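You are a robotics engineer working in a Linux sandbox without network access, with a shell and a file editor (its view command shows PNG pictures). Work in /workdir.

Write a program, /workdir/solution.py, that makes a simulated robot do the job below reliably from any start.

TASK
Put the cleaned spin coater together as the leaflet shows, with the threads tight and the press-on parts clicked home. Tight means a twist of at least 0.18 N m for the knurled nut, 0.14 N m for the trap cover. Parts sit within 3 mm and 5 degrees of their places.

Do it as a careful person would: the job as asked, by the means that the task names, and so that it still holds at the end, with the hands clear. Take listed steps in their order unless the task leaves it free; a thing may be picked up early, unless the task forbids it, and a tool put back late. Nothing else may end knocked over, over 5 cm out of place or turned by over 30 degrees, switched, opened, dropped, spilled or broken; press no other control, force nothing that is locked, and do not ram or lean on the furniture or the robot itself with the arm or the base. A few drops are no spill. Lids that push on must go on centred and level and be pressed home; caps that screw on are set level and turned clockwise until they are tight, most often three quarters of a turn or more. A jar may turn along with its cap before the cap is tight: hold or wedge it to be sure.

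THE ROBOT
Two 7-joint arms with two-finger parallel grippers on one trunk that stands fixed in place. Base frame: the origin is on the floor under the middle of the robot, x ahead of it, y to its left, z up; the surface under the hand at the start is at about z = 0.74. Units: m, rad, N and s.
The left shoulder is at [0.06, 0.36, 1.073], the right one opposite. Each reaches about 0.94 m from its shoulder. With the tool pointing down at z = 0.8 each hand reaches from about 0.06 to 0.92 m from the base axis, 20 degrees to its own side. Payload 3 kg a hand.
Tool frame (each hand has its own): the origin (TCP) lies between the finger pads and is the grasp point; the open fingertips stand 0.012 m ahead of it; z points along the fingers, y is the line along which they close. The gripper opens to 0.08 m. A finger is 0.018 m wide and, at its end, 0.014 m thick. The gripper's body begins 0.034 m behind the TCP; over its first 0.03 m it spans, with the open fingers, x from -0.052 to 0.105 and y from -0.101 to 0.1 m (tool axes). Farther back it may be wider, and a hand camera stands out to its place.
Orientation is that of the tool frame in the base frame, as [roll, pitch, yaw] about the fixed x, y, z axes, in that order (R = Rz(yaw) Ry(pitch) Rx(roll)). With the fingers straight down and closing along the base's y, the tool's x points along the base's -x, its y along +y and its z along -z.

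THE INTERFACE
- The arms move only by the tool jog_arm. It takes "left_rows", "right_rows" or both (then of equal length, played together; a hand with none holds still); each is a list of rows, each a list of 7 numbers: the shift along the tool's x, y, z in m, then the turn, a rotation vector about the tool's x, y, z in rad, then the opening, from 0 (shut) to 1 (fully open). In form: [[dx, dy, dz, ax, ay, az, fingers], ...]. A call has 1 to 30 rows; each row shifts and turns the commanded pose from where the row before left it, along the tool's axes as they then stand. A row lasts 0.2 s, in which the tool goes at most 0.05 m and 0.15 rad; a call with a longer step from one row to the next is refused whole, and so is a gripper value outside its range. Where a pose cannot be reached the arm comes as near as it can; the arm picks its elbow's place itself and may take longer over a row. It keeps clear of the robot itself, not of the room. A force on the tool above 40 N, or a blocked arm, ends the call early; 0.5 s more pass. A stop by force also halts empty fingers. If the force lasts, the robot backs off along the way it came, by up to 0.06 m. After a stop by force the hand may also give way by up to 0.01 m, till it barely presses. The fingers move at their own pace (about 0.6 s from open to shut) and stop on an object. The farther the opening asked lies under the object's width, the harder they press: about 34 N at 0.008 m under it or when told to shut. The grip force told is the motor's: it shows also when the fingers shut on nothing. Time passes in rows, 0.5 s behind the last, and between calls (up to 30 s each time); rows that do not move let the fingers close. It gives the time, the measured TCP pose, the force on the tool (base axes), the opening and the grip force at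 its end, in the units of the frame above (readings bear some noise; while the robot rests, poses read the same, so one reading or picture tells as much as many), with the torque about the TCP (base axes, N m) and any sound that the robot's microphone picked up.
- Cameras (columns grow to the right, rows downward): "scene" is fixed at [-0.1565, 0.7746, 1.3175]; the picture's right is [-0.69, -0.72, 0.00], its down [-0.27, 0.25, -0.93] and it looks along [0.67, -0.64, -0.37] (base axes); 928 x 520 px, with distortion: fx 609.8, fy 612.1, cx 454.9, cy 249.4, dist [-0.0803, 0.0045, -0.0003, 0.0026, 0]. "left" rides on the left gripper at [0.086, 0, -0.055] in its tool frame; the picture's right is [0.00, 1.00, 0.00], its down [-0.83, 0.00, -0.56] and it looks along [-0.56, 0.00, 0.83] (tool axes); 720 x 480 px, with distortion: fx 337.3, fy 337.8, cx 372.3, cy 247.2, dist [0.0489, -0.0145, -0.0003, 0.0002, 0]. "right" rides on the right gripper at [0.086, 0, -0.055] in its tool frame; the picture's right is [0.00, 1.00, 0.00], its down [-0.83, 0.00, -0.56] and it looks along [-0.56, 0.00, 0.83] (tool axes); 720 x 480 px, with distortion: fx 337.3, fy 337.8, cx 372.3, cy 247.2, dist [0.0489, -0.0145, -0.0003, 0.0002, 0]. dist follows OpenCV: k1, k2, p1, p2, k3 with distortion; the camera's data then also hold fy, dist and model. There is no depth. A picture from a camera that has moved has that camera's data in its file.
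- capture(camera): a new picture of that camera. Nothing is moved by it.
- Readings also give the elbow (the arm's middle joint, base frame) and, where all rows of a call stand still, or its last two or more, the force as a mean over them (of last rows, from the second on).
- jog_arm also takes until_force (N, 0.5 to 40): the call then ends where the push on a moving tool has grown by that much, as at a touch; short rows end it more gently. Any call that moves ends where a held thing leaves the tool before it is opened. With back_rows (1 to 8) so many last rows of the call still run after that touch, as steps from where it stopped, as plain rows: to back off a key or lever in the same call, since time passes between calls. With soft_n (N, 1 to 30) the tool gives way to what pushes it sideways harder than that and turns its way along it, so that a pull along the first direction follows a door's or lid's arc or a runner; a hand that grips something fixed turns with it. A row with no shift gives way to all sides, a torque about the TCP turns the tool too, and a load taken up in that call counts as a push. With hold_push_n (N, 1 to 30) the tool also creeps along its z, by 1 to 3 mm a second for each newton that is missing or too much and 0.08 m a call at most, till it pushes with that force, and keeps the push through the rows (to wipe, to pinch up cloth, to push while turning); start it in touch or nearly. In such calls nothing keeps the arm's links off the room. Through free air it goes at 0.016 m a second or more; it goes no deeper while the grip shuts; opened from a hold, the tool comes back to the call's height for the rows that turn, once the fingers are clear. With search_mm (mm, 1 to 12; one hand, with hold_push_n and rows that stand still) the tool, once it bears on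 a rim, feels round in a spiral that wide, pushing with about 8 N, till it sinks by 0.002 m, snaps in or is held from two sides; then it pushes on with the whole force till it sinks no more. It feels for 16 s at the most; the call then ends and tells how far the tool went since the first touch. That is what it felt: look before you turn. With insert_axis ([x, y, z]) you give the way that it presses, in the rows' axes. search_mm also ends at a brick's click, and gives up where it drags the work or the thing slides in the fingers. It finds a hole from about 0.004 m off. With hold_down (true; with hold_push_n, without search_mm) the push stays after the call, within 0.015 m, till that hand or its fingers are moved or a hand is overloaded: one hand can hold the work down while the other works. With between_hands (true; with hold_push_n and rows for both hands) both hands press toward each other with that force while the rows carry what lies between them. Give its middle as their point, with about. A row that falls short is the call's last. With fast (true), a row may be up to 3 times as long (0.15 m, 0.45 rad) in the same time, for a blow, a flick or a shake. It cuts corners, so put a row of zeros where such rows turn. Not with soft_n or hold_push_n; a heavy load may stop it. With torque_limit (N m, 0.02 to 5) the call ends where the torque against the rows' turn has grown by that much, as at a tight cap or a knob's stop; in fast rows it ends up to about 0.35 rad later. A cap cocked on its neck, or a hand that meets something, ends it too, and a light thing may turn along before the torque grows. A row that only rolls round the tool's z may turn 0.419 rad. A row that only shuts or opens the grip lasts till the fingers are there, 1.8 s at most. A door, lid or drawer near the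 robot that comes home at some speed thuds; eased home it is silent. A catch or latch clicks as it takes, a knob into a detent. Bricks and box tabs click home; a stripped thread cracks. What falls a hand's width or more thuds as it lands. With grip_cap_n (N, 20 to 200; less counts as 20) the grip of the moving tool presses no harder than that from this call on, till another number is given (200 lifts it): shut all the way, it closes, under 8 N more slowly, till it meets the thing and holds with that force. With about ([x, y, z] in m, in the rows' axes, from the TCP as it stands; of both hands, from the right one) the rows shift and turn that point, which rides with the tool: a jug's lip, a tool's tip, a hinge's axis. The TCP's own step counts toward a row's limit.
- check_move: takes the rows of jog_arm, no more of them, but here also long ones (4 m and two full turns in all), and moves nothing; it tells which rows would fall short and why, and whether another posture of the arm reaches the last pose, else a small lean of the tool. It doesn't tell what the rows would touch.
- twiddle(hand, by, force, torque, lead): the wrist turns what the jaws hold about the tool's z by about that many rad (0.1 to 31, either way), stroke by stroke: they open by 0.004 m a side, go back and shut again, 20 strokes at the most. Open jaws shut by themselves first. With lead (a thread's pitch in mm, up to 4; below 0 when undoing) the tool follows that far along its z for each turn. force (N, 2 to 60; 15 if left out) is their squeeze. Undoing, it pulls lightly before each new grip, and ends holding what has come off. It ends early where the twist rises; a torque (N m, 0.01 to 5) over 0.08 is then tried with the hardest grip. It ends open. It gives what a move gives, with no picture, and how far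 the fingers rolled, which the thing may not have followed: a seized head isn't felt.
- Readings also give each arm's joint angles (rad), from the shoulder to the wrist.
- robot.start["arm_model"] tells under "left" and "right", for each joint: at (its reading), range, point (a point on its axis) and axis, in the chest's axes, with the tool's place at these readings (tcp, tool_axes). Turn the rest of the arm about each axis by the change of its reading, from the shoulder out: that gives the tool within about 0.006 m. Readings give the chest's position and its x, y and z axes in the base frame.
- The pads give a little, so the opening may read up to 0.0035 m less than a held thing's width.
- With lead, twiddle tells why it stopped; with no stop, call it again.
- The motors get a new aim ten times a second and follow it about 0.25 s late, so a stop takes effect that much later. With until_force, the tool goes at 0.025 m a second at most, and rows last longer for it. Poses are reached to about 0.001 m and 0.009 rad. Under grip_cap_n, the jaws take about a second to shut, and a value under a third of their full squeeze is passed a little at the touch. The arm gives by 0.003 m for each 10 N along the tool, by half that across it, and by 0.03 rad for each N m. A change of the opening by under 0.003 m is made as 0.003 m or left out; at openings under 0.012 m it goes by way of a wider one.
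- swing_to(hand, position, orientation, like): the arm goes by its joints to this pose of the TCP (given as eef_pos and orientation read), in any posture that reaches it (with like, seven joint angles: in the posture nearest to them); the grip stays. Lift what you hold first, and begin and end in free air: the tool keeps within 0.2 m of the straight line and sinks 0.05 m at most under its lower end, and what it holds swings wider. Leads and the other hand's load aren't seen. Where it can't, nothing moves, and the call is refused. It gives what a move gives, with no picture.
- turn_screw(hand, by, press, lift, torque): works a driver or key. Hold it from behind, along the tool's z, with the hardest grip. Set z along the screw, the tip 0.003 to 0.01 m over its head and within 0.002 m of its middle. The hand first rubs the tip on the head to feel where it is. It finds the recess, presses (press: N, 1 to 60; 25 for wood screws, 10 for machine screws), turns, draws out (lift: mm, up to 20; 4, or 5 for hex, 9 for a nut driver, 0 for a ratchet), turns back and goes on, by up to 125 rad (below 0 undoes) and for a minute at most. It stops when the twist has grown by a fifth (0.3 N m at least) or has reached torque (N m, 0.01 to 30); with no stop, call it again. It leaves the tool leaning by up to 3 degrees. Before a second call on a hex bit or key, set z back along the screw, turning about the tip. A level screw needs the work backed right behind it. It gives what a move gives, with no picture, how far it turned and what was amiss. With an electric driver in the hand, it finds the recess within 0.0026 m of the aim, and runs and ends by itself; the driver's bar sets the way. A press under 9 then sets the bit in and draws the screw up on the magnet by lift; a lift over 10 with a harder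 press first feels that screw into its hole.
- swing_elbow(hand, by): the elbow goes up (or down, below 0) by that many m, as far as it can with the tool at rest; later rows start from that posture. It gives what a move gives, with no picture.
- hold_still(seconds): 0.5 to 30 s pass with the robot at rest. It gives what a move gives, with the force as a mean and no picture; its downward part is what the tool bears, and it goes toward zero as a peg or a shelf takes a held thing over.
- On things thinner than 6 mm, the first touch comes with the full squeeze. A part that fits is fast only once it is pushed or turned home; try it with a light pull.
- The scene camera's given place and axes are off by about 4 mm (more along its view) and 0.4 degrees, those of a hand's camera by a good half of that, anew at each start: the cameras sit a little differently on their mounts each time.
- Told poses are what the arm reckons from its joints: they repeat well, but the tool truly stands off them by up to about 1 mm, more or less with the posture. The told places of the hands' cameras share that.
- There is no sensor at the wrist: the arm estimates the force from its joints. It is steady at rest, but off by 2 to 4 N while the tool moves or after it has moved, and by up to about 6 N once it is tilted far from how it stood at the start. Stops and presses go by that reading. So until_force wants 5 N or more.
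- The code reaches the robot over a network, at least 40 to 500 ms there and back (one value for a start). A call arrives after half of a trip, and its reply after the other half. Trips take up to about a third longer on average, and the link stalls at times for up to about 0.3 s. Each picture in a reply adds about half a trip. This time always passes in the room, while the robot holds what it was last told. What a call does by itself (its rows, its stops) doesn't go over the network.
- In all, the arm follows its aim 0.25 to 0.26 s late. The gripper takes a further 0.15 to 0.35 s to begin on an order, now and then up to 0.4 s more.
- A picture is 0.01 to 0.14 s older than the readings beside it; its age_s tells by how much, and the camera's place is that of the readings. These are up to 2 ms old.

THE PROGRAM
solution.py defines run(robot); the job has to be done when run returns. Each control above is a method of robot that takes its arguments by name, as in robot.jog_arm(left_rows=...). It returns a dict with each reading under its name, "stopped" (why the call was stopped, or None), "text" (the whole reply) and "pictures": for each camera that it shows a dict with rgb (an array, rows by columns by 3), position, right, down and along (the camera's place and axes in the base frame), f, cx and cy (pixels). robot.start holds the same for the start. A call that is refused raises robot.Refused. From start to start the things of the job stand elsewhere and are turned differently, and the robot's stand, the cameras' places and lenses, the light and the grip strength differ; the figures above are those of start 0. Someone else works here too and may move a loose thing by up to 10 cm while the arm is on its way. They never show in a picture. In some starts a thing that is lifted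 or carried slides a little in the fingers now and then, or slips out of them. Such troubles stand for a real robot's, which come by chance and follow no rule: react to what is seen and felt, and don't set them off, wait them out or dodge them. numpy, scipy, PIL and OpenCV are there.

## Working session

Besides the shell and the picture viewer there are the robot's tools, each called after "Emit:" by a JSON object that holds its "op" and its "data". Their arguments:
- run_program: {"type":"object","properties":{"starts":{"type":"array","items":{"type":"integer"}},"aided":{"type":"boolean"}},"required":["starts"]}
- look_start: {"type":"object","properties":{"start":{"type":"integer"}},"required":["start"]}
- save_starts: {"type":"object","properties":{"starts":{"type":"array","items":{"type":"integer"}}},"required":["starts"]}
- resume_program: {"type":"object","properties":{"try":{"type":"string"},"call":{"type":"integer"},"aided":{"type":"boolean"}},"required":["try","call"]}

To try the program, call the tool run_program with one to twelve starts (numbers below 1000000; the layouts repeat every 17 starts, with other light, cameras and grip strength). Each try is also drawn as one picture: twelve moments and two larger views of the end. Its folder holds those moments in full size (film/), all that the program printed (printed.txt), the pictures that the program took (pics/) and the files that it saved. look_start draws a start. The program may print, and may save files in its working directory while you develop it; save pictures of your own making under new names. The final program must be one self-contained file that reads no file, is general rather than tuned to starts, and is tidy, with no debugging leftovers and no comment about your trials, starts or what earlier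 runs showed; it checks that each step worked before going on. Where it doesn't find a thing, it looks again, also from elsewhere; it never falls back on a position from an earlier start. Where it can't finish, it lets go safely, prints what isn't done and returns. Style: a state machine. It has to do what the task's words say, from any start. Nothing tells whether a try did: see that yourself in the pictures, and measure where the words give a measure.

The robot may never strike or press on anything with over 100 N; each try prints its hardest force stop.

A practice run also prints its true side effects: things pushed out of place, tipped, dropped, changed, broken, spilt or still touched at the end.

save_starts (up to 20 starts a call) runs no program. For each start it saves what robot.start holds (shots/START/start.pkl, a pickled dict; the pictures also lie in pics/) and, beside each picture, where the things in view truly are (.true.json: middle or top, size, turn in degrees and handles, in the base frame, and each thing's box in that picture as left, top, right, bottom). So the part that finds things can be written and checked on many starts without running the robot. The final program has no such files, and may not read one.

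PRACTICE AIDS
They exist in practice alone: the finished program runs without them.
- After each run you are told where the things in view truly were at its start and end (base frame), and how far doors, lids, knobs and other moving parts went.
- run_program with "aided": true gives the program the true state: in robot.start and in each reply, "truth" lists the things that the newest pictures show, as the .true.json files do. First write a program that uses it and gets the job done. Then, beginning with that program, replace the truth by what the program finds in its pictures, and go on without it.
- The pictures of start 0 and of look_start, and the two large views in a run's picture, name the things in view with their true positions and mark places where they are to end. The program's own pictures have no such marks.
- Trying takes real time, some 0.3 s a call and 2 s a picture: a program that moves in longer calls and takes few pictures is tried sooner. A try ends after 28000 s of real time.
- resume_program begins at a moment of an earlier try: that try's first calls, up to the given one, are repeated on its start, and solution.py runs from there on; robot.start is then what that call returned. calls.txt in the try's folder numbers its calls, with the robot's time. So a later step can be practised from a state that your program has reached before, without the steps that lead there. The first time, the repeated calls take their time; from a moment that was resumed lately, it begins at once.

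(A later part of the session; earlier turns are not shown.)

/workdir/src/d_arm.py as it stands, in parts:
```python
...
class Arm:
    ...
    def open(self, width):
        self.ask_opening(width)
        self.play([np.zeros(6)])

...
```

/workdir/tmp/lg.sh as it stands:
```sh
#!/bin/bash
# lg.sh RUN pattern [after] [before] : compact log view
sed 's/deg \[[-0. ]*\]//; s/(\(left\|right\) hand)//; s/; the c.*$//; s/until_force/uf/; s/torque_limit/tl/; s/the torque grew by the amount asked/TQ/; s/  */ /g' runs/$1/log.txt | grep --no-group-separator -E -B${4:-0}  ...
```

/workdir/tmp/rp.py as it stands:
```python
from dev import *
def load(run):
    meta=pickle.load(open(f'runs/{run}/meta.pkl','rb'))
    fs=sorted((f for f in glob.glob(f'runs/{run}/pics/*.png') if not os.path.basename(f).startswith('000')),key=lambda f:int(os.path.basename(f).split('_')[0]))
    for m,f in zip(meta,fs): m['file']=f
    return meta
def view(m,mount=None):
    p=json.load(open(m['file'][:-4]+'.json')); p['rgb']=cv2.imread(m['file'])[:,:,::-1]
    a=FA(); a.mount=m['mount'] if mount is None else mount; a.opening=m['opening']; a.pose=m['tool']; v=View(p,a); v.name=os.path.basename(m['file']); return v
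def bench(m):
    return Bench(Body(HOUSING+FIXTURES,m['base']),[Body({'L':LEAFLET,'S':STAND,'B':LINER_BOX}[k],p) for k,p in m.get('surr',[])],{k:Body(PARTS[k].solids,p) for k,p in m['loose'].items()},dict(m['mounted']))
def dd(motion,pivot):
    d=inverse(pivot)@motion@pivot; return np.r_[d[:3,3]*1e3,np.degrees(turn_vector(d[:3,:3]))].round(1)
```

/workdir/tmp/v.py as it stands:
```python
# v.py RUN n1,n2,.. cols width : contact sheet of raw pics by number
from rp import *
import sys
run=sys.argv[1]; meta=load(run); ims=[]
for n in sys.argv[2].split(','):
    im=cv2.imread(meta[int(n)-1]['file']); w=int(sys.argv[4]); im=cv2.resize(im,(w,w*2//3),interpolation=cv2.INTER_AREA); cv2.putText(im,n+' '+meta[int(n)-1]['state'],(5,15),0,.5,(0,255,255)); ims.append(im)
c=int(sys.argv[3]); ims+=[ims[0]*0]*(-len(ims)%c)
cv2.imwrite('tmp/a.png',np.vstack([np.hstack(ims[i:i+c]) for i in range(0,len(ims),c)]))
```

```bash
cd /workdir; W=150 tmp/lg.sh 022_start80 'small chuck (bring|grasp).*held thing' 46 9 | head -62; echo; W=150 tmp/lg.sh 022_start80 'large chuck.*held thing' 36 4 | grep -v '^SURVEY\|rss' | head -44
```

```text
 fit refit d [-0.2 -0. 0. ] sup 0.73 n 161
GRASP small chuck t=870 call=529 pic=117
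 play {'uf': 8.0} 6 F [2.7 2.2 0.4] Mz -0.15 op 25.5 
 fit refit d [-0.1 -0. 0.2] sup 0.69 n 322
 fit refit d [ 0.3 -0.2 0. ] sup 0.61 n 117
 hold [ 5.9 0.2 22.8] op 14.0 gf 27.8
BRING small chuck t=877 call=535 pic=119
 MOVE ERR 112.4 mm 150 mrad swing [ 0.6 0.1 -0. 2.3 0. 0.5 -0. ] clock: 880.4 left_eef_pos: [0.3369, 0.5814, 1.08] left_orientation: [3.141, -0.005, -
 swing 3 dt 1.8 dq 0.6 off 0.19 [ 0.2 0.3 0. 2. 0.1 0.6 -0.2] [ 0.6 0.1 -0. 2.3 0. 0.5 -0. ] [ 0.8 0.1 -0. 2.4 -0. 0.5 0. ] thud
 !!NOTE small chuck bring stopped : the held thing left the tool
RECOVER small chuck t=880 call=537 pic=119
 play {'uf': 25} 2 F [-0.1 1.2 -0.3] Mz -0.11 op 12.0 
SURVEY small chuck t=885 call=540 pic=119
 fit refit_base d [ 0.1 -0. 0.9] deg [ 0. 0. -0.2] sup 0.64 n 9504
FIND small chuck t=958 call=602 pic=137
 rest small chuck [532.7 -27. 751. ] tilt 0 like 0.40
 rest small chuck [535.6 -24. 747.4] tilt 90 like 0.51
 rest small chuck [413.9 -15.7 747.3] tilt 90 like 0.21
 rest small chuck [492.6 -35.1 747.4] tilt 90 like 0.17
 rest small chuck [396.3 11.6 747.3] tilt 90 like 0.21
 rest small chuck [535.8 -23.7 747.4] tilt 90 like 0.51
 rss 373 cpu 175
 missing ['small chuck'] 3 base [459.1 112.7 740.9] -63.3
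SEEK small chuck t=958 call=602 pic=137
 rest small chuck [536.2 -24.5 747.3] tilt 90 like 0.53
SEEK small chuck t=1000 call=617 pic=142
CHOOSE small chuck t=1000 call=617 pic=142
 shove left [-35.9 71.5 0. ] op 80.0 room 10.6
SHOVE small chuck t=1000 call=617 pic=142
 fit refit_base d [ 0.7 -0.7 -0.1] sup 0.66 n 693
 play {'uf': 8.0} 6 F [ 1. -1.6 -1.5] Mz -0.04 op 79.8 
 play {'uf': 36} 18 F [ 10.4 -21.6 1.1] Mz 0.08 op 79.8 
SURVEY small chuck t=1052 call=629 pic=143
 fit refit_base d [-0.1 0.5 0.4] deg [0. 0. 0.2] sup 0.66 n 9307
FIND small chuck t=1126 call=691 pic=161
 rest small chuck [537.2 -25.4 747.3] tilt 90 like 0.58
 rest small chuck [393.4 25.2 747.2] tilt 90 like 0.16
 rest small chuck [537.1 -25.3 747.3] tilt 90 like 0.58
 rss 373 cpu 253
 missing ['small chuck'] 3 base [428.4 174.6 740.4] -63.2
SEEK small chuck t=1126 call=691 pic=161
 rest small chuck [536.1 -24.7 747.4] tilt 90 like 0.68
SEEK small chuck t=1180 call=713 pic=166
CHOOSE small chuck t=1180 call=713 pic=166
 plan left tilt -15 room 4.5 small chuck final None q [ 0.9 0.6 -0.1 1.8 -0.3 0.9 1.7] cpu 55
APPROACH small chuck t=1180 call=713 pic=166
 fit refit d [ 0.8 -0.9 0. ] deg [ 0. 0. -0.4] sup 0.77 n 88
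GRASP small chuck t=1223 call=720 pic=167
 play {'uf': 8.0} 7 F [ 0.6 -1.8 1.9] Mz -0.04 op 24.6 
 fit refit d [-0.1 -0.1 0.2] deg [ 0. 0. -0.4] sup 0.79 n 174
 fit refit d [1.9 1.4 0. ] deg [0. 0. 0.2] sup 0.85 n 42
 hold [ 5.6 0. 11.2] op 13.7 gf 28.5
OFFER small chuck t=1230 call=726 pic=169
 fit has_slid d [ 0. -0.1 -0.1] sup 0.75 n 41
 fit has_slid d [ 0. -0.1 0.5] sup 0.79 n 42
 meet [ 450. -150. 930.] [ 1.9 -4.6 -8.7] [-8.3 5.2 -1.9] final True cpu 12
APPROACH small chuck t=1849 call=1020 pic=236
 fit refit d [0.8 0. 0. ] sup 0.56 n 161
GRASP small chuck t=1858 call=1023 pic=237
 play {'uf': 8.0} 6 F [1. 1.1 0.3] Mz -0.11 op 25.2 
 fit refit d [0. 0.2 0.1] sup 0.57 n 322
 fit refit d [0.2 0.3 0. ] sup 0.54 n 119

 fit refit d [0.1 0. 0. ] sup 0.84 n 407
 hold [ 0.9 0.4 21.3] op 49.0 gf 27.9
BRING large chuck t=313 call=180 pic=47
 play {} 5 foot 210.6 off [ -54.4 -552.6] F [ 1.8 0.5 -1.2] Mz -0.18 op 38.9 thud row 5 : the held thing left the tool
 !!NOTE large chuck bring stopped in row 5 : the held thing left the tool
RECOVER large chuck t=315 call=181 pic=47
 play {'uf': 25} 3 F [ 0.3 1.6 -2.6] Mz -0.03 op 12.0 
 fit refit_base d [-1. 1.1 0.3] deg [0. 0. 0.1] sup 0.68 n 9952
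FIND large chuck t=393 call=246 pic=65
 rest large chuck [ 381.6 -390.2 743.5] tilt 180 like 0.59
 rest large chuck [ 511.8 -687.2 759.8] tilt 44 like 0.31
 rest large chuck [ 505.4 -842.5 759.8] tilt 44 like 0.26
 rest large chuck [ 893.7 -619.8 759.7] tilt 44 like 0.37
 rest large chuck [ 382.7 -390.9 744.1] tilt 180 like 0.60
 missing ['large chuck'] 3 base [459.3 112.5 740.3] -63.4
SEEK large chuck t=393 call=246 pic=65
 rest large chuck [ 381.6 -390.7 758.6] tilt 0 like 0.84
SEEK large chuck t=444 call=261 pic=70
CHOOSE large chuck t=444 call=261 pic=70
 plan right tilt 0 room 7.0 large chuck final True q [-0.1 -0. -0. 3. -0. 0.2 -0.4] cpu 1
APPROACH large chuck t=444 call=261 pic=70
 fit refit d [-0.1 -0. 0. ] sup 0.85 n 492
GRASP large chuck t=462 call=264 pic=71
 play {'uf': 8.0} 7 F [-0.2 1.9 2.2] Mz -0.13 op 59.6 
 fit refit d [-0.1 -0.2 0.4] sup 0.84 n 972
 fit refit d [-0.2 0.4 0. ] sup 0.83 n 408
 hold [ 0.6 0.1 21. ] op 49.0 gf 28.0
BRING large chuck t=469 call=270 pic=73
 fit has_slid d [ 0. -0.5 0.4] sup 0.81 n 406
 fit refit_base d [ 0.2 -0.3 0.3] deg [0. 0. 0.2] sup 0.62 n 746
 room 7.0 q [ 0.9 0.5 0. 1.7 -0. 0.9 -0.4] planned [ 1. 0.5 0. 1.7 -0. 0.9 -0.4]
INSERT large chuck t=476 call=274 pic=74
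 play {'uf': 8} 9 foot 97.9 off [-0.7 0.4] F [-1.1 1.7 0.7] Mz -0.16 op 48.7 row 9 : TOUCH; the 
 play {'uf': 22} 12 foot 96.4 off [-1. 0.7] F [-2.6 0.1 0.4] Mz -0.29 op 48.7 snap row 10 : TOUCH; the 
RELEASE large chuck t=485 call=279 pic=74
INSPECT large chuck t=488 call=281 pic=74
 fit refit_base d [-0.8 -0.1 0. ] deg [ 0. 0. -0.1] sup 0.58 n 685
 fit refit d [0.4 0.2 0. ] sup 0.86 n 492
 mounted large chuck [-0.8 0.6 -0. ] 
```

```bash
cd /workdir; W=150 tmp/lg.sh 022_start80 '^TAKE' 60 | grep -v 'refit_base\|^RECOVER' | head -50; python3 tmp/v.py 022_start80 171,172,173,174,175,176 3 420
```

```text
TAKE small chuck t=1237 call=731 pic=171
 fit take d [ 2. 1.8 -0.9] sup 0.40 n 158
 fit take d [ 2.3 -0.4 -0.8] sup 0.38 n 315
 fit take d [ 1.1 0.3 -0.4] deg [0. 0.1 0. ] sup 0.39 n 469
 play {'uf': 8.0} 7 foot 175.9 off [ 51.5 -250.9] F [-1.8 -4.8 0.6] Mz -0.37 op 24.9 
 hold [-12.1 -0. 26. ] op 14.0 gf 28.3
BRING small chuck t=1261 call=747 pic=174
 swing 2 dt 2.7 dq 1.2 off 0.05 [ 0. 0.5 0.1 1.9 0.7 2. -0.9] [ 0.4 0.2 0.1 2.2 0.4 1.1 -2.1] [ 0.5 0.3 0.1 2.2 0.4 1.1 -2.1] 
 swing 2 dt 2.9 dq 1.2 off 0.09 [ 0.4 0.2 0.1 2.2 0.4 1.1 -2.1] [ 0.8 0. 0.2 2.5 0. 0.2 -3.2] [ 0.9 0. 0.1 2.5 0.1 0.2 -3.2] 
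 fit has_slid d [ 0. -0.2 0.2] sup 0.23 n 108
 fit has_slid d [ 3. 0.1 -1.1] sup 0.27 n 106
 room 7.0 q [ 0.8 0.3 0.1 2.5 0.1 -0. -3.2] planned [ 0.9 0.3 0.1 2.5 0.1 -0. -3.3]
BRING small chuck t=1270 call=753 pic=175
 fit has_slid d [0. 0.1 0.2] sup 0.28 n 109
 room 7.0 q [ 0.9 0.3 0.1 2.5 0. -0. -3.2] planned [ 0.9 0.3 0.1 2.5 0.1 -0. -3.2]
INSERT small chuck t=1272 call=756 pic=176
 play {'uf': 8} 10 foot 73.7 off [0.7 1.2] F [ 3.9 -0.2 -1.2] Mz -0.21 op 13.7 row 6 : TOUCH; the 
 play {'hold_push_n': 10, 'search_mm': 4} 10 foot 73.8 off [-0.3 1.8] F [ 0. -1.4 9.7] Mz -0.03 op 13.7 
 play {'uf': 14} 8 foot 73.4 off [-0.7 1.3] F [0.6 2.5 0.4] Mz -0.35 op 13.7 row 5 : TOUCH; the 
 play {'hold_push_n': 10, 'search_mm': 4} 10 foot 73.5 off [-1.1 1.1] F [ 3.5 -2. 9.4] Mz -0.07 op 13.7 
 play {'uf': 14} 8 foot 73.3 off [-2.1 1.1] F [0.9 0.2 0.7] Mz -0.19 op 13.7 row 4 : TOUCH; the 
 play {'hold_push_n': 10, 'search_mm': 4} 10 foot 73.2 off [-3.4 0.8] F [ 2.2 -0.4 9.7] Mz -0.12 op 13.7 
 play {'uf': 14} 7 foot 73.0 off [-4.1 0.9] F [2.1 1.6 1. ] Mz -0.27 op 13.7 row 4 : TOUCH; the 
 !!NOTE small chuck insert it does not go in
 play {'uf': 25} 2 foot 105.6 off [-4.1 0.6] F [1.4 1.7 0.2] Mz -0.12 op 13.7 
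BRING small chuck t=1338 call=768 pic=176
 fit has_slid d [ 0. -0.1 -0.2] sup 0.21 n 106
 room 7.0 q [ 0.8 0.3 0.1 2.5 -0. -0. -3.2] planned [ 0.9 0.3 0.1 2.5 0.1 -0. -3.2]
INSERT small chuck t=1341 call=772 pic=177
 play {'uf': 8} 10 foot 73.1 off [ 0.9 -0.1] F [-0.2 0.7 -0.3] Mz -0.05 op 13.7 row 6 : TOUCH; the 
 play {'hold_push_n': 10, 'search_mm': 4} 10 foot 73.0 off [ 1.6 -0.9] F [3.5 0.9 9.6] Mz -0.06 op 13.7 
 play {'uf': 14} 7 foot 72.8 off [ 0.2 -1.9] F [1.6 0.6 0.3] Mz -0.15 op 13.7 row 4 : TOUCH; the 
 play {'hold_push_n': 10, 'search_mm': 4} 10 foot 72.6 off [ 0.2 -3.1] F [2.6 2.4 7.1] Mz -0.25 op 13.7 
 play {'uf': 14} 7 foot 72.8 off [-1.1 -3.7] F [0.6 0.2 1.6] Mz -0.31 op 13.7 row 5 : TOUCH; the 
 play {'hold_push_n': 10, 'search_mm': 4} 10 foot 72.5 off [-2.5 -3.1] F [ 0.8 -2. 7.1] Mz -0.03 op 13.7 
 play {'uf': 14} 7 foot 72.4 off [-2.4 -3.2] F [2.1 0.9 0.6] Mz 0.07 op 13.7 row 4 : TOUCH; the 
 !!NOTE small chuck insert it does not go in
 play {'uf': 25} 2 foot 104.9 off [-3.6 -3.2] F [ 0.6 1.5 -0.5] Mz -0.34 op 13.7 
BRING small chuck t=1406 call=784 pic=177
 fit has_slid d [0. 0.1 0.1] sup 0.08 n 111
 fit has_slid d [-1.8 0. -3.5] deg [-0. 5.6 0. ] sup 0.27 n 108
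 room 7.0 q [ 0.5 0.8 -0. 1.5 0. 1.3 -0. ] planned [ 0.5 0.8 -0. 1.5 -0. 1.3 -0. ]
BRING small chuck t=1417 call=788 pic=178
 fit has_slid d [ 0. -0. -0.4] sup 0.24 n 108
 room 7.0 q [ 0.5 0.7 -0. 1.6 0. 1.1 -0. ] planned [ 0.5 0.7 -0. 1.6 -0. 1.1 -0. ]
INSERT small chuck t=1419 call=791 pic=179
 play {'uf': 8.0} 4 foot 2.6 off [ 204.3 -165.9] F [0.1 0. 0.8] Mz -0.28 op 13.7 row 2 : TOUCH; the 
RELEASE small chuck t=1424 call=795 pic=179
INSPECT small chuck t=1427 call=797 pic=179
 mounted trap cover [ 0.3 -0.3 0. ] 
```

View /workdir/tmp/a.png

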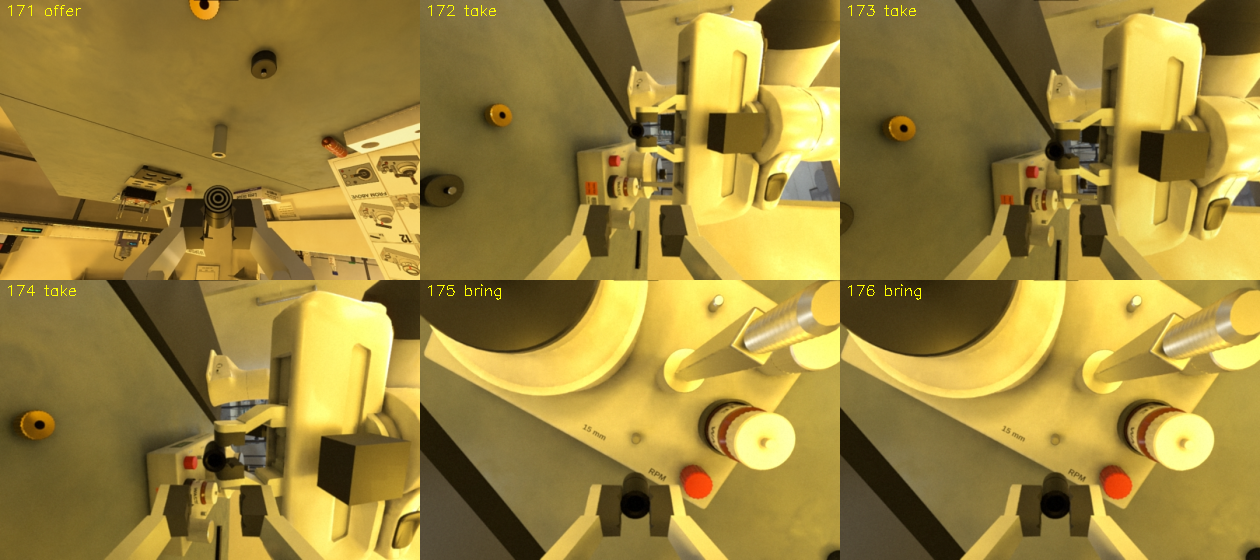

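```bash
cd /workdir; W=150 tmp/lg.sh 022_start36 'syringe head.*held thing' 22 8 | grep -v 'refit_base\|^RECOVER\|rss' | head -30; echo; W=130 tmp/lg.sh 022_start83 '^INSERT syringe filter' 9 5 | grep -v '^RECOVER\|rss' | head -34; for r in 36 39; do W=130 tmp/lg.sh 022_start$r '^INSERT dispense' 9 4 | grep -v '^RECOVER\|rss' | head -26; done
```

```text
GRASP syringe head t=1521 call=956 pic=207
 play {'uf': 8.0} 6 F [-1.5 -1.4 0.2] Mz 0.20 op 39.5 
 fit refit d [ 0.1 -0.3 -0.3] sup 0.68 n 275
 fit refit d [ 0.3 -0.5 0. ] sup 0.60 n 86
 hold [ 0.3 0.5 14. ] op 28.1 gf 39.3
BRING syringe head t=1527 call=962 pic=209
 play {} 4 foot 136.8 off [-176.3 -202.8] F [-1.3 -1.3 -1.1] Mz 0.16 op 0.0 row 3 : the held thing left the tool
 MOVE ERR 12.9 mm 0 mrad move [ 0.7 0.2 0.1 2.4 -0. 0.6 -1. ] clock: 1529.4 left_eef_pos: [0.4274, 0.014, 0.8908] left_orientation: [-3.138, 0.002, 1.
 !!NOTE syringe head bring stopped in row 3 : the held thing left the tool
 play {'uf': 25} 3 F [-1. -0.6 -1.2] Mz -0.06 op 12.2 
SURVEY syringe head t=1534 call=966 pic=209
FIND syringe head t=1601 call=1029 pic=227
 rest syringe head [477.8 119.3 754.1] tilt 147 like 0.28
 rest syringe head [521.9 15.9 754.5] tilt 90 like 0.30
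 rest syringe head [564. 12.7 754.5] tilt 90 like 0.33
 rest syringe head [649.3 5.9 754.5] tilt 90 like 0.30
 missing ['syringe head'] 3 base [597.9 159.8 740.5] -94.4
SEEK syringe head t=1601 call=1029 pic=227
 rest syringe head [569.5 12.6 754.5] tilt 90 like 0.14
SEEK syringe head t=1650 call=1044 pic=232
 rest syringe head [651.8 10.9 754.5] tilt 90 like 0.06
SEEK syringe head t=1677 call=1059 pic=236
 rest syringe head [516.8 18.6 754.5] tilt 90 like 0.03
SEEK syringe head t=1701 call=1070 pic=239
 rest syringe head [476.9 123.6 753.7] tilt 147 like 0.48
SEEK syringe head t=1728 call=1085 pic=242
CHOOSE syringe head t=1728 call=1085 pic=242
 !!NOTE syringe head choose there is no way to take it

BRING syringe filter t=1144 call=708 pic=145
 fit has_slid d [ 0. 0.3 -0.2] sup 0.41 n 129
 fit refit_base d [0.4 0.1 0.2] deg [ 0. 0. -0.1] sup 0.72 n 729
 fit refit d [0. 0.4 0. ] deg [ 0. 0. -0.8] sup 0.50 n 119
 room 3.8 q [ 0.6 0. -0. 2.2 0.2 1.4 0.4] planned [ 0.6 0. -0. 2.2 0.2 1.4 0.4]
INSERT syringe filter t=1147 call=711 pic=146
 play {'uf': 8} 16 foot 188.2 off [-0.3 -0.7] F [-0.5 0.1 0.6] Mz 0.27 op 28.8 row 4 : TOUCH
 play {'hold_push_n': 10, 'search_mm': 4} 10 foot 181.5 off [-0.9 -0.6] F [-0.2 -1. 0.7] Mz 0.04 op 28.8 row 10 : it sank and bear
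 play {'uf': 14} 12 foot 164.4 off [-1.4 -1.3] F [-1.1 -1.2 2.2] Mz 0.04 op 28.8 row 12 : TOUCH; the 
 play {'hold_push_n': 10, 'search_mm': 4} 10 foot 164.4 off [-2.6 -1.7] F [ 1.2 1.2 -0.7] Mz 0.11 op 28.8 row 10 : it sank and bea
 play {'uf': 14} 5 foot 164.3 off [-2.3 -2.2] F [-1. 1.9 2.1] Mz 0.18 op 28.8 row 4 : TOUCH
 play {'hold_push_n': 10, 'search_mm': 4} 10 foot 164.3 off [-1.5 -0.7] F [ 0.1 0.4 -1.2] Mz 0.14 op 28.8 row 10 : it sank and bea
 play {'uf': 14} 5 foot 164.3 off [-1.4 -1.1] F [-1.7 0.5 2.5] Mz 0.08 op 28.8 row 4 : TOUCH
 !!NOTE syringe filter insert it does not go in
BRING syringe filter t=1177 call=723 pic=146
 fit has_slid d [ 0. 0.5 -0.4] sup 0.48 n 130
 fit refit_base d [-0.3 -0. 0.4] sup 0.73 n 734
 fit refit d [-0. 0.1 0. ] sup 0.54 n 129
 room 3.6 q [ 0.5 -0. 0. 2.2 0.3 1.3 0.5] planned [ 0.5 -0. -0. 2.2 0.3 1.3 0.5]
INSERT syringe filter t=1180 call=726 pic=147
 play {'uf': 8} 16 foot 189.0 off [0. 0.8] F [ 2.4 0.2 -0.7] Mz 0.18 op 28.8 row 4 : TOUCH
 play {'hold_push_n': 10, 'search_mm': 4} 10 foot 180.8 off [1.1 0.4] F [-0.2 -0.5 -1.7] Mz 0.07 op 28.5 row 10 : it sank and bear
 play {'uf': 14} 12 foot 178.4 off [1.5 0. ] F [ 1.2 -0.5 -4.4] Mz 0.15 op 28.5 row 4 : TOUCH
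 play {'hold_push_n': 10, 'search_mm': 4} 10 foot 175.3 off [-0.9 0.9] F [ 0.6 -1. 0.8] Mz 0.19 op 28.5 row 10 : it sank and bears
 play {'uf': 14} 9 foot 163.8 off [-1. -0.2] F [-1.9 -0.2 2. ] Mz 0.26 op 28.5 row 8 : TOUCH
 play {'hold_push_n': 10, 'search_mm': 4} 10 foot 163.6 off [-1.6 0.4] F [-0.6 2.3 4.3] Mz 0.22 op 28.5 row 10 : it sank and bears
 play {'uf': 14} 5 foot 163.5 off [-1.4 0. ] F [-1.8 -1.1 2.2] Mz 0.09 op 28.5 row 4 : TOUCH
 !!NOTE syringe filter insert it does not go in
BRING syringe filter t=1212 call=738 pic=147
 fit has_slid d [ 0. 0.4 -0.1] sup 0.44 n 130
 fit refit_base d [0. 0.3 0.3] sup 0.68 n 730
 fit refit d [-0. 0.9 0. ] deg [ 0. 0. -1.] sup 0.54 n 129
 room 3.4 q [ 0.5 -0. 0. 2.2 0.3 1.3 0.5] planned [ 0.5 -0. -0. 2.2 0.3 1.3 0.5]
INSERT syringe filter t=1214 call=741 pic=148
BRING dispense arm t=1187 call=781 pic=185
 fit has_slid d [0. 0.4 0.4] sup 0.69 n 124
 fit refit_base d [ 0.6 1.1 -0.2] deg [ 0. 0. -0.1] sup 0.69 n 357
 room 7.0 q [ 0.4 0.2 0.1 1.9 -0.1 1. -1.1] planned [ 0.5 0.2 0. 1.9 -0.1 1. -1.1]
INSERT dispense arm t=1189 call=784 pic=186
 MOVE ERR 3.4 mm 6 mrad move [ 0.4 0.3 0. 2.1 -0.1 0.8 -1.2] 
 play {'uf': 8} 10 foot 184.7 off [ 0.1 -2.2] F [-1. -4.2 1.2] Mz 0.16 op 27.7 row 5 : TOUCH
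 play {'hold_push_n': 10, 'search_mm': 4} 10 foot 184.7 off [-0.4 -2.2] F [-0.7 -1.8 -0.9] Mz 0.17 op 27.7 row 10 : it sank and be
 play {'uf': 14} 9 foot 184.5 off [-0.2 -2.3] F [-0.8 -0.8 0. ] Mz 0.13 op 27.7 row 4 : TOUCH
 play {'hold_push_n': 10, 'search_mm': 4} 10 foot 184.0 off [-1.8 -2. ] F [-0.9 -0.7 1.2] Mz 0.05 op 27.7 row 10 : it sank and bea
 play {'uf': 14} 8 foot 183.9 off [-1.8 -2. ] F [0. 0.4 0.3] Mz 0.09 op 27.7 row 4 : TOUCH
 play {'hold_push_n': 10, 'search_mm': 4} 10 foot 181.8 off [-1.8 -2.1] F [ 0.5 -1.7 5. ] Mz 0.25 op 27.7 
 play {'uf': 14} 8 foot 181.6 off [-1.8 -2.1] F [-0.1 -0.7 0.4] Mz 0.11 op 27.7 row 4 : TOUCH
 !!NOTE dispense arm insert it does not go in
BRING dispense arm t=1237 call=800 pic=187
 fit has_slid d [-0. -0.1 0. ] sup 0.56 n 129
 fit refit_base d [-0.2 -0.4 -0.1] deg [0. 0. 0.1] sup 0.73 n 542
 room 7.0 q [ 0.5 0.3 0. 1.9 -0.2 1.1 -1. ] planned [ 0.5 0.3 0. 1.9 -0.2 1.1 -1. ]
INSERT dispense arm t=1239 call=803 pic=188
 play {'uf': 8} 11 foot 180.6 off [-0. -0.5] F [-2.1 -0.9 -0.2] Mz 0.17 op 27.7 row 7 : TOUCH
 play {'hold_push_n': 10, 'search_mm': 4} 10 foot 171.6 off [-0.3 0.1] F [-1. -0.3 0.2] Mz 0.05 op 27.7 row 10 : it sank and bears
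 play {'uf': 14} 4 foot 171.5 off [-0.3 0.1] F [-0.2 0.1 0.3] Mz 0.03 op 27.7 row 4 : TOUCH
RELEASE dispense arm t=1250 call=809 pic=188
INSPECT dispense arm t=1252 call=811 pic=188
 fit refit_base d [0.3 0. 0.2] sup 0.71 n 818
 fit refit d [ 0.4 -3. 0. ] deg [0. 0. 0.4] sup 0.45 n 173
BRING dispense arm t=924 call=603 pic=133
 fit has_slid d [ 0. -0.3 0.4] sup 0.75 n 107
 fit refit_base d [ 1.6 -0.3 -0.3] deg [ 0. 0. -0.2] sup 0.70 n 229
 room 7.0 q [ 0.5 -0.1 0. 2.5 0. 0.8 -2.7] planned [ 0.5 -0.1 0. 2.4 0. 0.8 -2.7]
INSERT dispense arm t=932 call=607 pic=134
 play {'uf': 8} 11 foot 183.8 off [-1.4 -0.1] F [-4.4 -0.8 -0.6] Mz 0.20 op 27.8 row 5 : TOUCH
 play {'hold_push_n': 10, 'search_mm': 4} 10 foot 178.9 off [-1.7 -0. ] F [-1.4 -0.4 0.9] Mz 0.21 op 27.8 row 10 : it sank and bea
 play {'uf': 14} 6 foot 178.8 off [-1.7 -0. ] F [-0.6 -0.1 0.7] Mz 0.22 op 27.8 row 4 : TOUCH
 play {'hold_push_n': 10, 'search_mm': 4} 10 foot 178.2 off [-1.7 -0.1] F [ 1. -1. -2.1] Mz 0.21 op 27.8 row 10 : it sank and bear
 play {'uf': 14} 6 foot 178.0 off [-1.8 -0.1] F [-0.1 -0.1 0.4] Mz 0.20 op 27.8 row 4 : TOUCH
 play {'hold_push_n': 10, 'search_mm': 4} 10 foot 174.8 off [-1.9 0.2] F [-0.7 -0.2 0.6] Mz 0.17 op 27.8 row 10 : it sank and bear
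 play {'uf': 14} 5 foot 174.7 off [-1.8 0.2] F [-0.3 -0.7 0.7] Mz 0.13 op 27.8 row 5 : TOUCH
 !!NOTE dispense arm insert it does not go in
BRING dispense arm t=964 call=619 pic=134
 fit has_slid d [ 0. 0. -0.5] sup 0.51 n 87
 fit refit_base d [ 0.1 -0. -0.3] deg [ 0. 0. -0.1] sup 0.71 n 230
 room 7.0 q [ 0.5 -0.1 0.1 2.4 0. 0.8 -2.7] planned [ 0.5 -0.1 0. 2.4 0. 0.8 -2.7]
INSERT dispense arm t=968 call=623 pic=135
 play {'uf': 8} 11 foot 184.3 off [-1. -0.1] F [-4. 0.5 0.7] Mz 0.24 op 27.8 row 5 : TOUCH
 play {'hold_push_n': 10, 'search_mm': 4} 10 foot 177.0 off [-1.4 0.1] F [-1.5 0. 1.3] Mz 0.19 op 27.8 row 10 : it sank and bears 
 play {'uf': 14} 6 foot 177.0 off [-1.4 0.1] F [-1.1 0.3 1.1] Mz 0.18 op 27.8 row 5 : TOUCH
 play {'hold_push_n': 10, 'search_mm': 4} 10 foot 175.8 off [-1.5 -0. ] F [-1.3 0.1 1.3] Mz 0.21 op 27.8 row 10 : it sank and bear
 play {'uf': 14} 5 foot 175.8 off [-1.5 -0.1] F [-1.4 0.9 1.8] Mz 0.19 op 27.8 row 4 : TOUCH
 play {'hold_push_n': 10, 'search_mm': 4} 10 foot 170.1 off [-1.9 0. ] F [-2.3 -0.3 2.2] Mz 0.28 op 27.8 row 10 : it sank and bear
 play {'uf': 14} 3 foot 170.1 off [-1.9 0.1] F [-2.5 0. 3.1] Mz 0.30 op 27.8 row 3 : TOUCH
RELEASE dispense arm t=993 call=633 pic=135
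```

```bash
cd /workdir; cat > tmp/slid.py <<'EOF'
import sys,re,glob
for r in sorted(glob.glob('runs/0%s*/log.txt'%sys.argv[1])):
    L=open(r).read().split('\n'); st=''; out=[]
    for i,l in enumerate(L):
        if l[:1].isupper(): st=l
        if 'fit has_slid' in l and 'fit has_slid' in L[i-1] and not st.startswith('OFFER'):
            f=lambda s:re.sub(r'\s+',' ',re.sub(r'.*has_slid d|n \d+|deg \[[-0. ]*\]','',s)).strip()
            out.append('   %s %s: %s => %s'%(' '.join(st.split()[1:3]),st.split()[-1],f(L[i-1]),f(l)))
    print(r.split('/')[1]); print('\n'.join(out[:9])) if out else 0
EOF
python3 tmp/slid.py 22; python3 tmp/slid.py 19; python3 tmp/v.py 022_start83 145,146 2 500; cp tmp/a.png tmp/b1.png; python3 tmp/v.py 022_start36 185,186 2 500; cp tmp/a.png tmp/b2.png; python3 tmp/v.py 022_start39 133,134 2 500; python3 -c "
import cv2,numpy as np
cv2.imwrite('tmp/a.png',np.vstack([cv2.imread('tmp/%s.png'%k) for k in ('b1','b2','a')]))"
```

```text
022_start36
   waste jar pic=147: [ 0. 0.4 -0.3] sup 0.37 => [-2.7 0.5 1.2] deg [0. 0.6 0. ] sup 0.53
   dispense arm pic=184: [ 0. 0. -0.6] sup 0.42 => [0.2 0.3 0.9] deg [-0. -2.6 0. ] sup 0.64
   dispense arm pic=186: [ 0. -0.2 -0.1] sup 0.15 => [1.8 0.3 3.6] deg [ 0. -9.2 0. ] sup 0.57
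   syringe filter pic=198: [ 0. -0.4 0.8] sup 0.42 => [ 0.7 -0.3 0.1] deg [-0. -1.5 -0. ] sup 0.42
022_start39
   catch bowl pic=60: [ 0. -0.1 0.1] sup 0.32 => [0.1 0.1 2.1] sup 0.61
   waste jar pic=96: [-0. 0.1 -0.9] sup 0.70 => [-0.5 0.1 -0.6] deg [-0. -0.1 0. ] sup 0.72
   resist syringe pic=176: [ 0. -0.5 1. ] sup 0.66 => [-2. -0.3 2.7] deg [ 0. -1.7 0. ] sup 0.71
022_start62
   trap cover pic=86: [ 0. 0.8 -0.2] sup 0.60 => [-0. 0.7 0.1] deg [-0. -1. 0.] sup 0.64
   post sleeve pic=103: [ 0. 1. -0.5] sup 0.66 => [-2.2 0.8 2. ] deg [0. 0.1 0. ] sup 0.67
   resist syringe pic=125: [0. 0.1 0.1] sup 0.30 => [-3.6 0. 9.8] deg [-0. -5. -0.] sup 0.35
022_start68
   vent cap pic=81: [-0. -0.1 0.1] sup 0.34 => [-0.4 0.6 1.2] deg [-0. -1.7 -0. ] sup 0.53
   post sleeve pic=151: [-0. -1. 0.5] sup 0.69 => [ 1.6 -0.9 -0.7] deg [ 0. -0.4 -0. ] sup 0.70
   resist syringe pic=237: [ 0. -0.2 0.3] sup 0.15 => [ 0.8 -0.2 2.3] deg [ 0. -1.1 0. ] sup 0.52
022_start71
022_start78
   catch bowl pic=36: [ 0. -0.4 -0.3] sup 0.28 => [-1.9 -0.3 1.2] deg [ 0. -0.1 -0. ] sup 0.34
   spindle guard pic=42: [ 0. -0.3 0.9] sup 0.59 => [ 0.9 -0.2 0.2] deg [0. 0.1 0. ] sup 0.61
   speed knob pic=94: [-0. -0. 0.1] sup 0.24 => [-1.6 -0.1 2.7] deg [ 0. -1.8 -0. ] sup 0.58
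   waste jar pic=100: [ 0. -0.4 -0. ] sup 0.29 => [-3.1 -0.3 1.5] deg [0. 2.3 0. ] sup 0.31
   small chuck pic=122: [ 0. -0.2 0.1] sup 0.47 => [-1.8 0.1 2.6] deg [ 0. 3.7 -0. ] sup 0.83
   post sleeve pic=133: [-0. -0.9 0.3] sup 0.68 => [ 0.3 -0.8 0. ] deg [-0. 0.1 0. ] sup 0.67
   resist syringe pic=162: [ 0. -0.5 -0.9] sup 0.55 => [-1.9 -0.4 -0.2] deg [ 0. 1. -0.] sup 0.60
   syringe head pic=168: [ 0. -0.5 0.2] sup 0.33 => [-0.5 -0.4 2.1] deg [-0. -1.3 -0. ] sup 0.67
022_start80
   spindle guard pic=41: [ 0. 0.3 -0.6] sup 0.23 => [-1.7 -0.4 -0.4] sup 0.60
   small chuck pic=174: [ 0. -0.2 0.2] sup 0.23 => [ 3. 0.1 -1.1] sup 0.27
   small chuck pic=177: [0. 0.1 0.1] sup 0.08 => [-1.8 0. -3.5] deg [-0. 5.6 0. ] sup 0.27
   small chuck pic=205: [-0. -0.1 -0.4] sup 0.21 => [ 1.5 -0.1 -0.8] deg [ 0. 12.7 0. ] sup 0.62
   small chuck pic=207: [0. 0.1 0. ] sup 0.08 => [-0.6 0. -7. ] deg [-0. 0.3 -0. ] sup 0.80
   small chuck pic=209: [ 0. -0. 0.2] sup 0.10 => [ 2.3 -0. 3.1] deg [ 0. 2.9 -0. ] sup 0.72
   small chuck pic=210: [ 0. 0. -0.] sup 0.38 => [ 2.6 -0. -6.4] deg [ 0. -2.9 0. ] sup 0.71
   small chuck pic=211: [-0. 0.1 0.5] sup 0.11 => [-0.1 -0. 5.2] deg [-0. 2. 0.] sup 0.81
022_start83
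   syringe filter pic=144: [ 0. -0.1 -0.3] sup 0.34 => [ 1.3 0.1 -2.1] deg [-0. -0.1 -0. ] sup 0.41
019_start51
019_start52
   catch bowl pic=31: [-0. -0.7 -0.5] sup 0.63 => [-0.3 -0.7 -0.3] deg [-0. -0.1 0. ] sup 0.62
   bronze element pic=72: [-0. 0.6 -0.5] sup 0.60 => [-0.3 0.4 -0.3] deg [-0. 0.1 -0. ] sup 0.60
019_start55
   splash ring pic=51: [-0. 0.4 0.8] sup 0.65 => [ 0.5 -0. -0.1] sup 0.66
   dispense arm pic=103: [-0. -0.1 -0.5] sup 0.24 => [-3.1 0.2 3.7] deg [ 0. -0.1 0. ] sup 0.35
   dispense arm pic=104: [-0. 0.6 0.6] sup 0.43 => [ 2.5 -0.2 -2.8] deg [-0. 0.3 0. ] sup 0.65
   syringe head pic=130: [ 0. 0.3 -0.2] sup 0.28 => [0.2 0.3 1.1] deg [ 0. -1.7 0. ] sup 0.63
019_start57
   waste jar pic=66: [-0. -0.6 -0.6] sup 0.60 => [-1.2 -0.6 0.4] deg [0. 0.1 0. ] sup 0.62
019_start61
   fragment adapter pic=46: [-0. -0.2 -0.2] sup 0.41 => [-2.8 0.5 1.2] deg [-0. -1.5 0. ] sup 0.62
   splash ring pic=52: [-0. -0.7 -0.7] sup 0.58 => [-0.7 0.1 0.2] deg [ 0. 0.2 -0. ] sup 0.69
   trap cover pic=83: [ 0. -0.5 -0.8] sup 0.67 => [-0.7 -0.3 -0.3] deg [-0. -0.9 -0. ] sup 0.72
019_start62
019_start63
   dispense arm pic=121: [ 0. -0.2 -0.2] sup 0.35 => [ 1.1 -0.3 -1.2] deg [-0. 0.8 -0. ] sup 0.49
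019_start67
   vent cap pic=76: [ 0. 0.1 -0.2] sup 0.35 => [ 0.5 0.1 -0.7] deg [ 0. -0.5 0. ] sup 0.35
```

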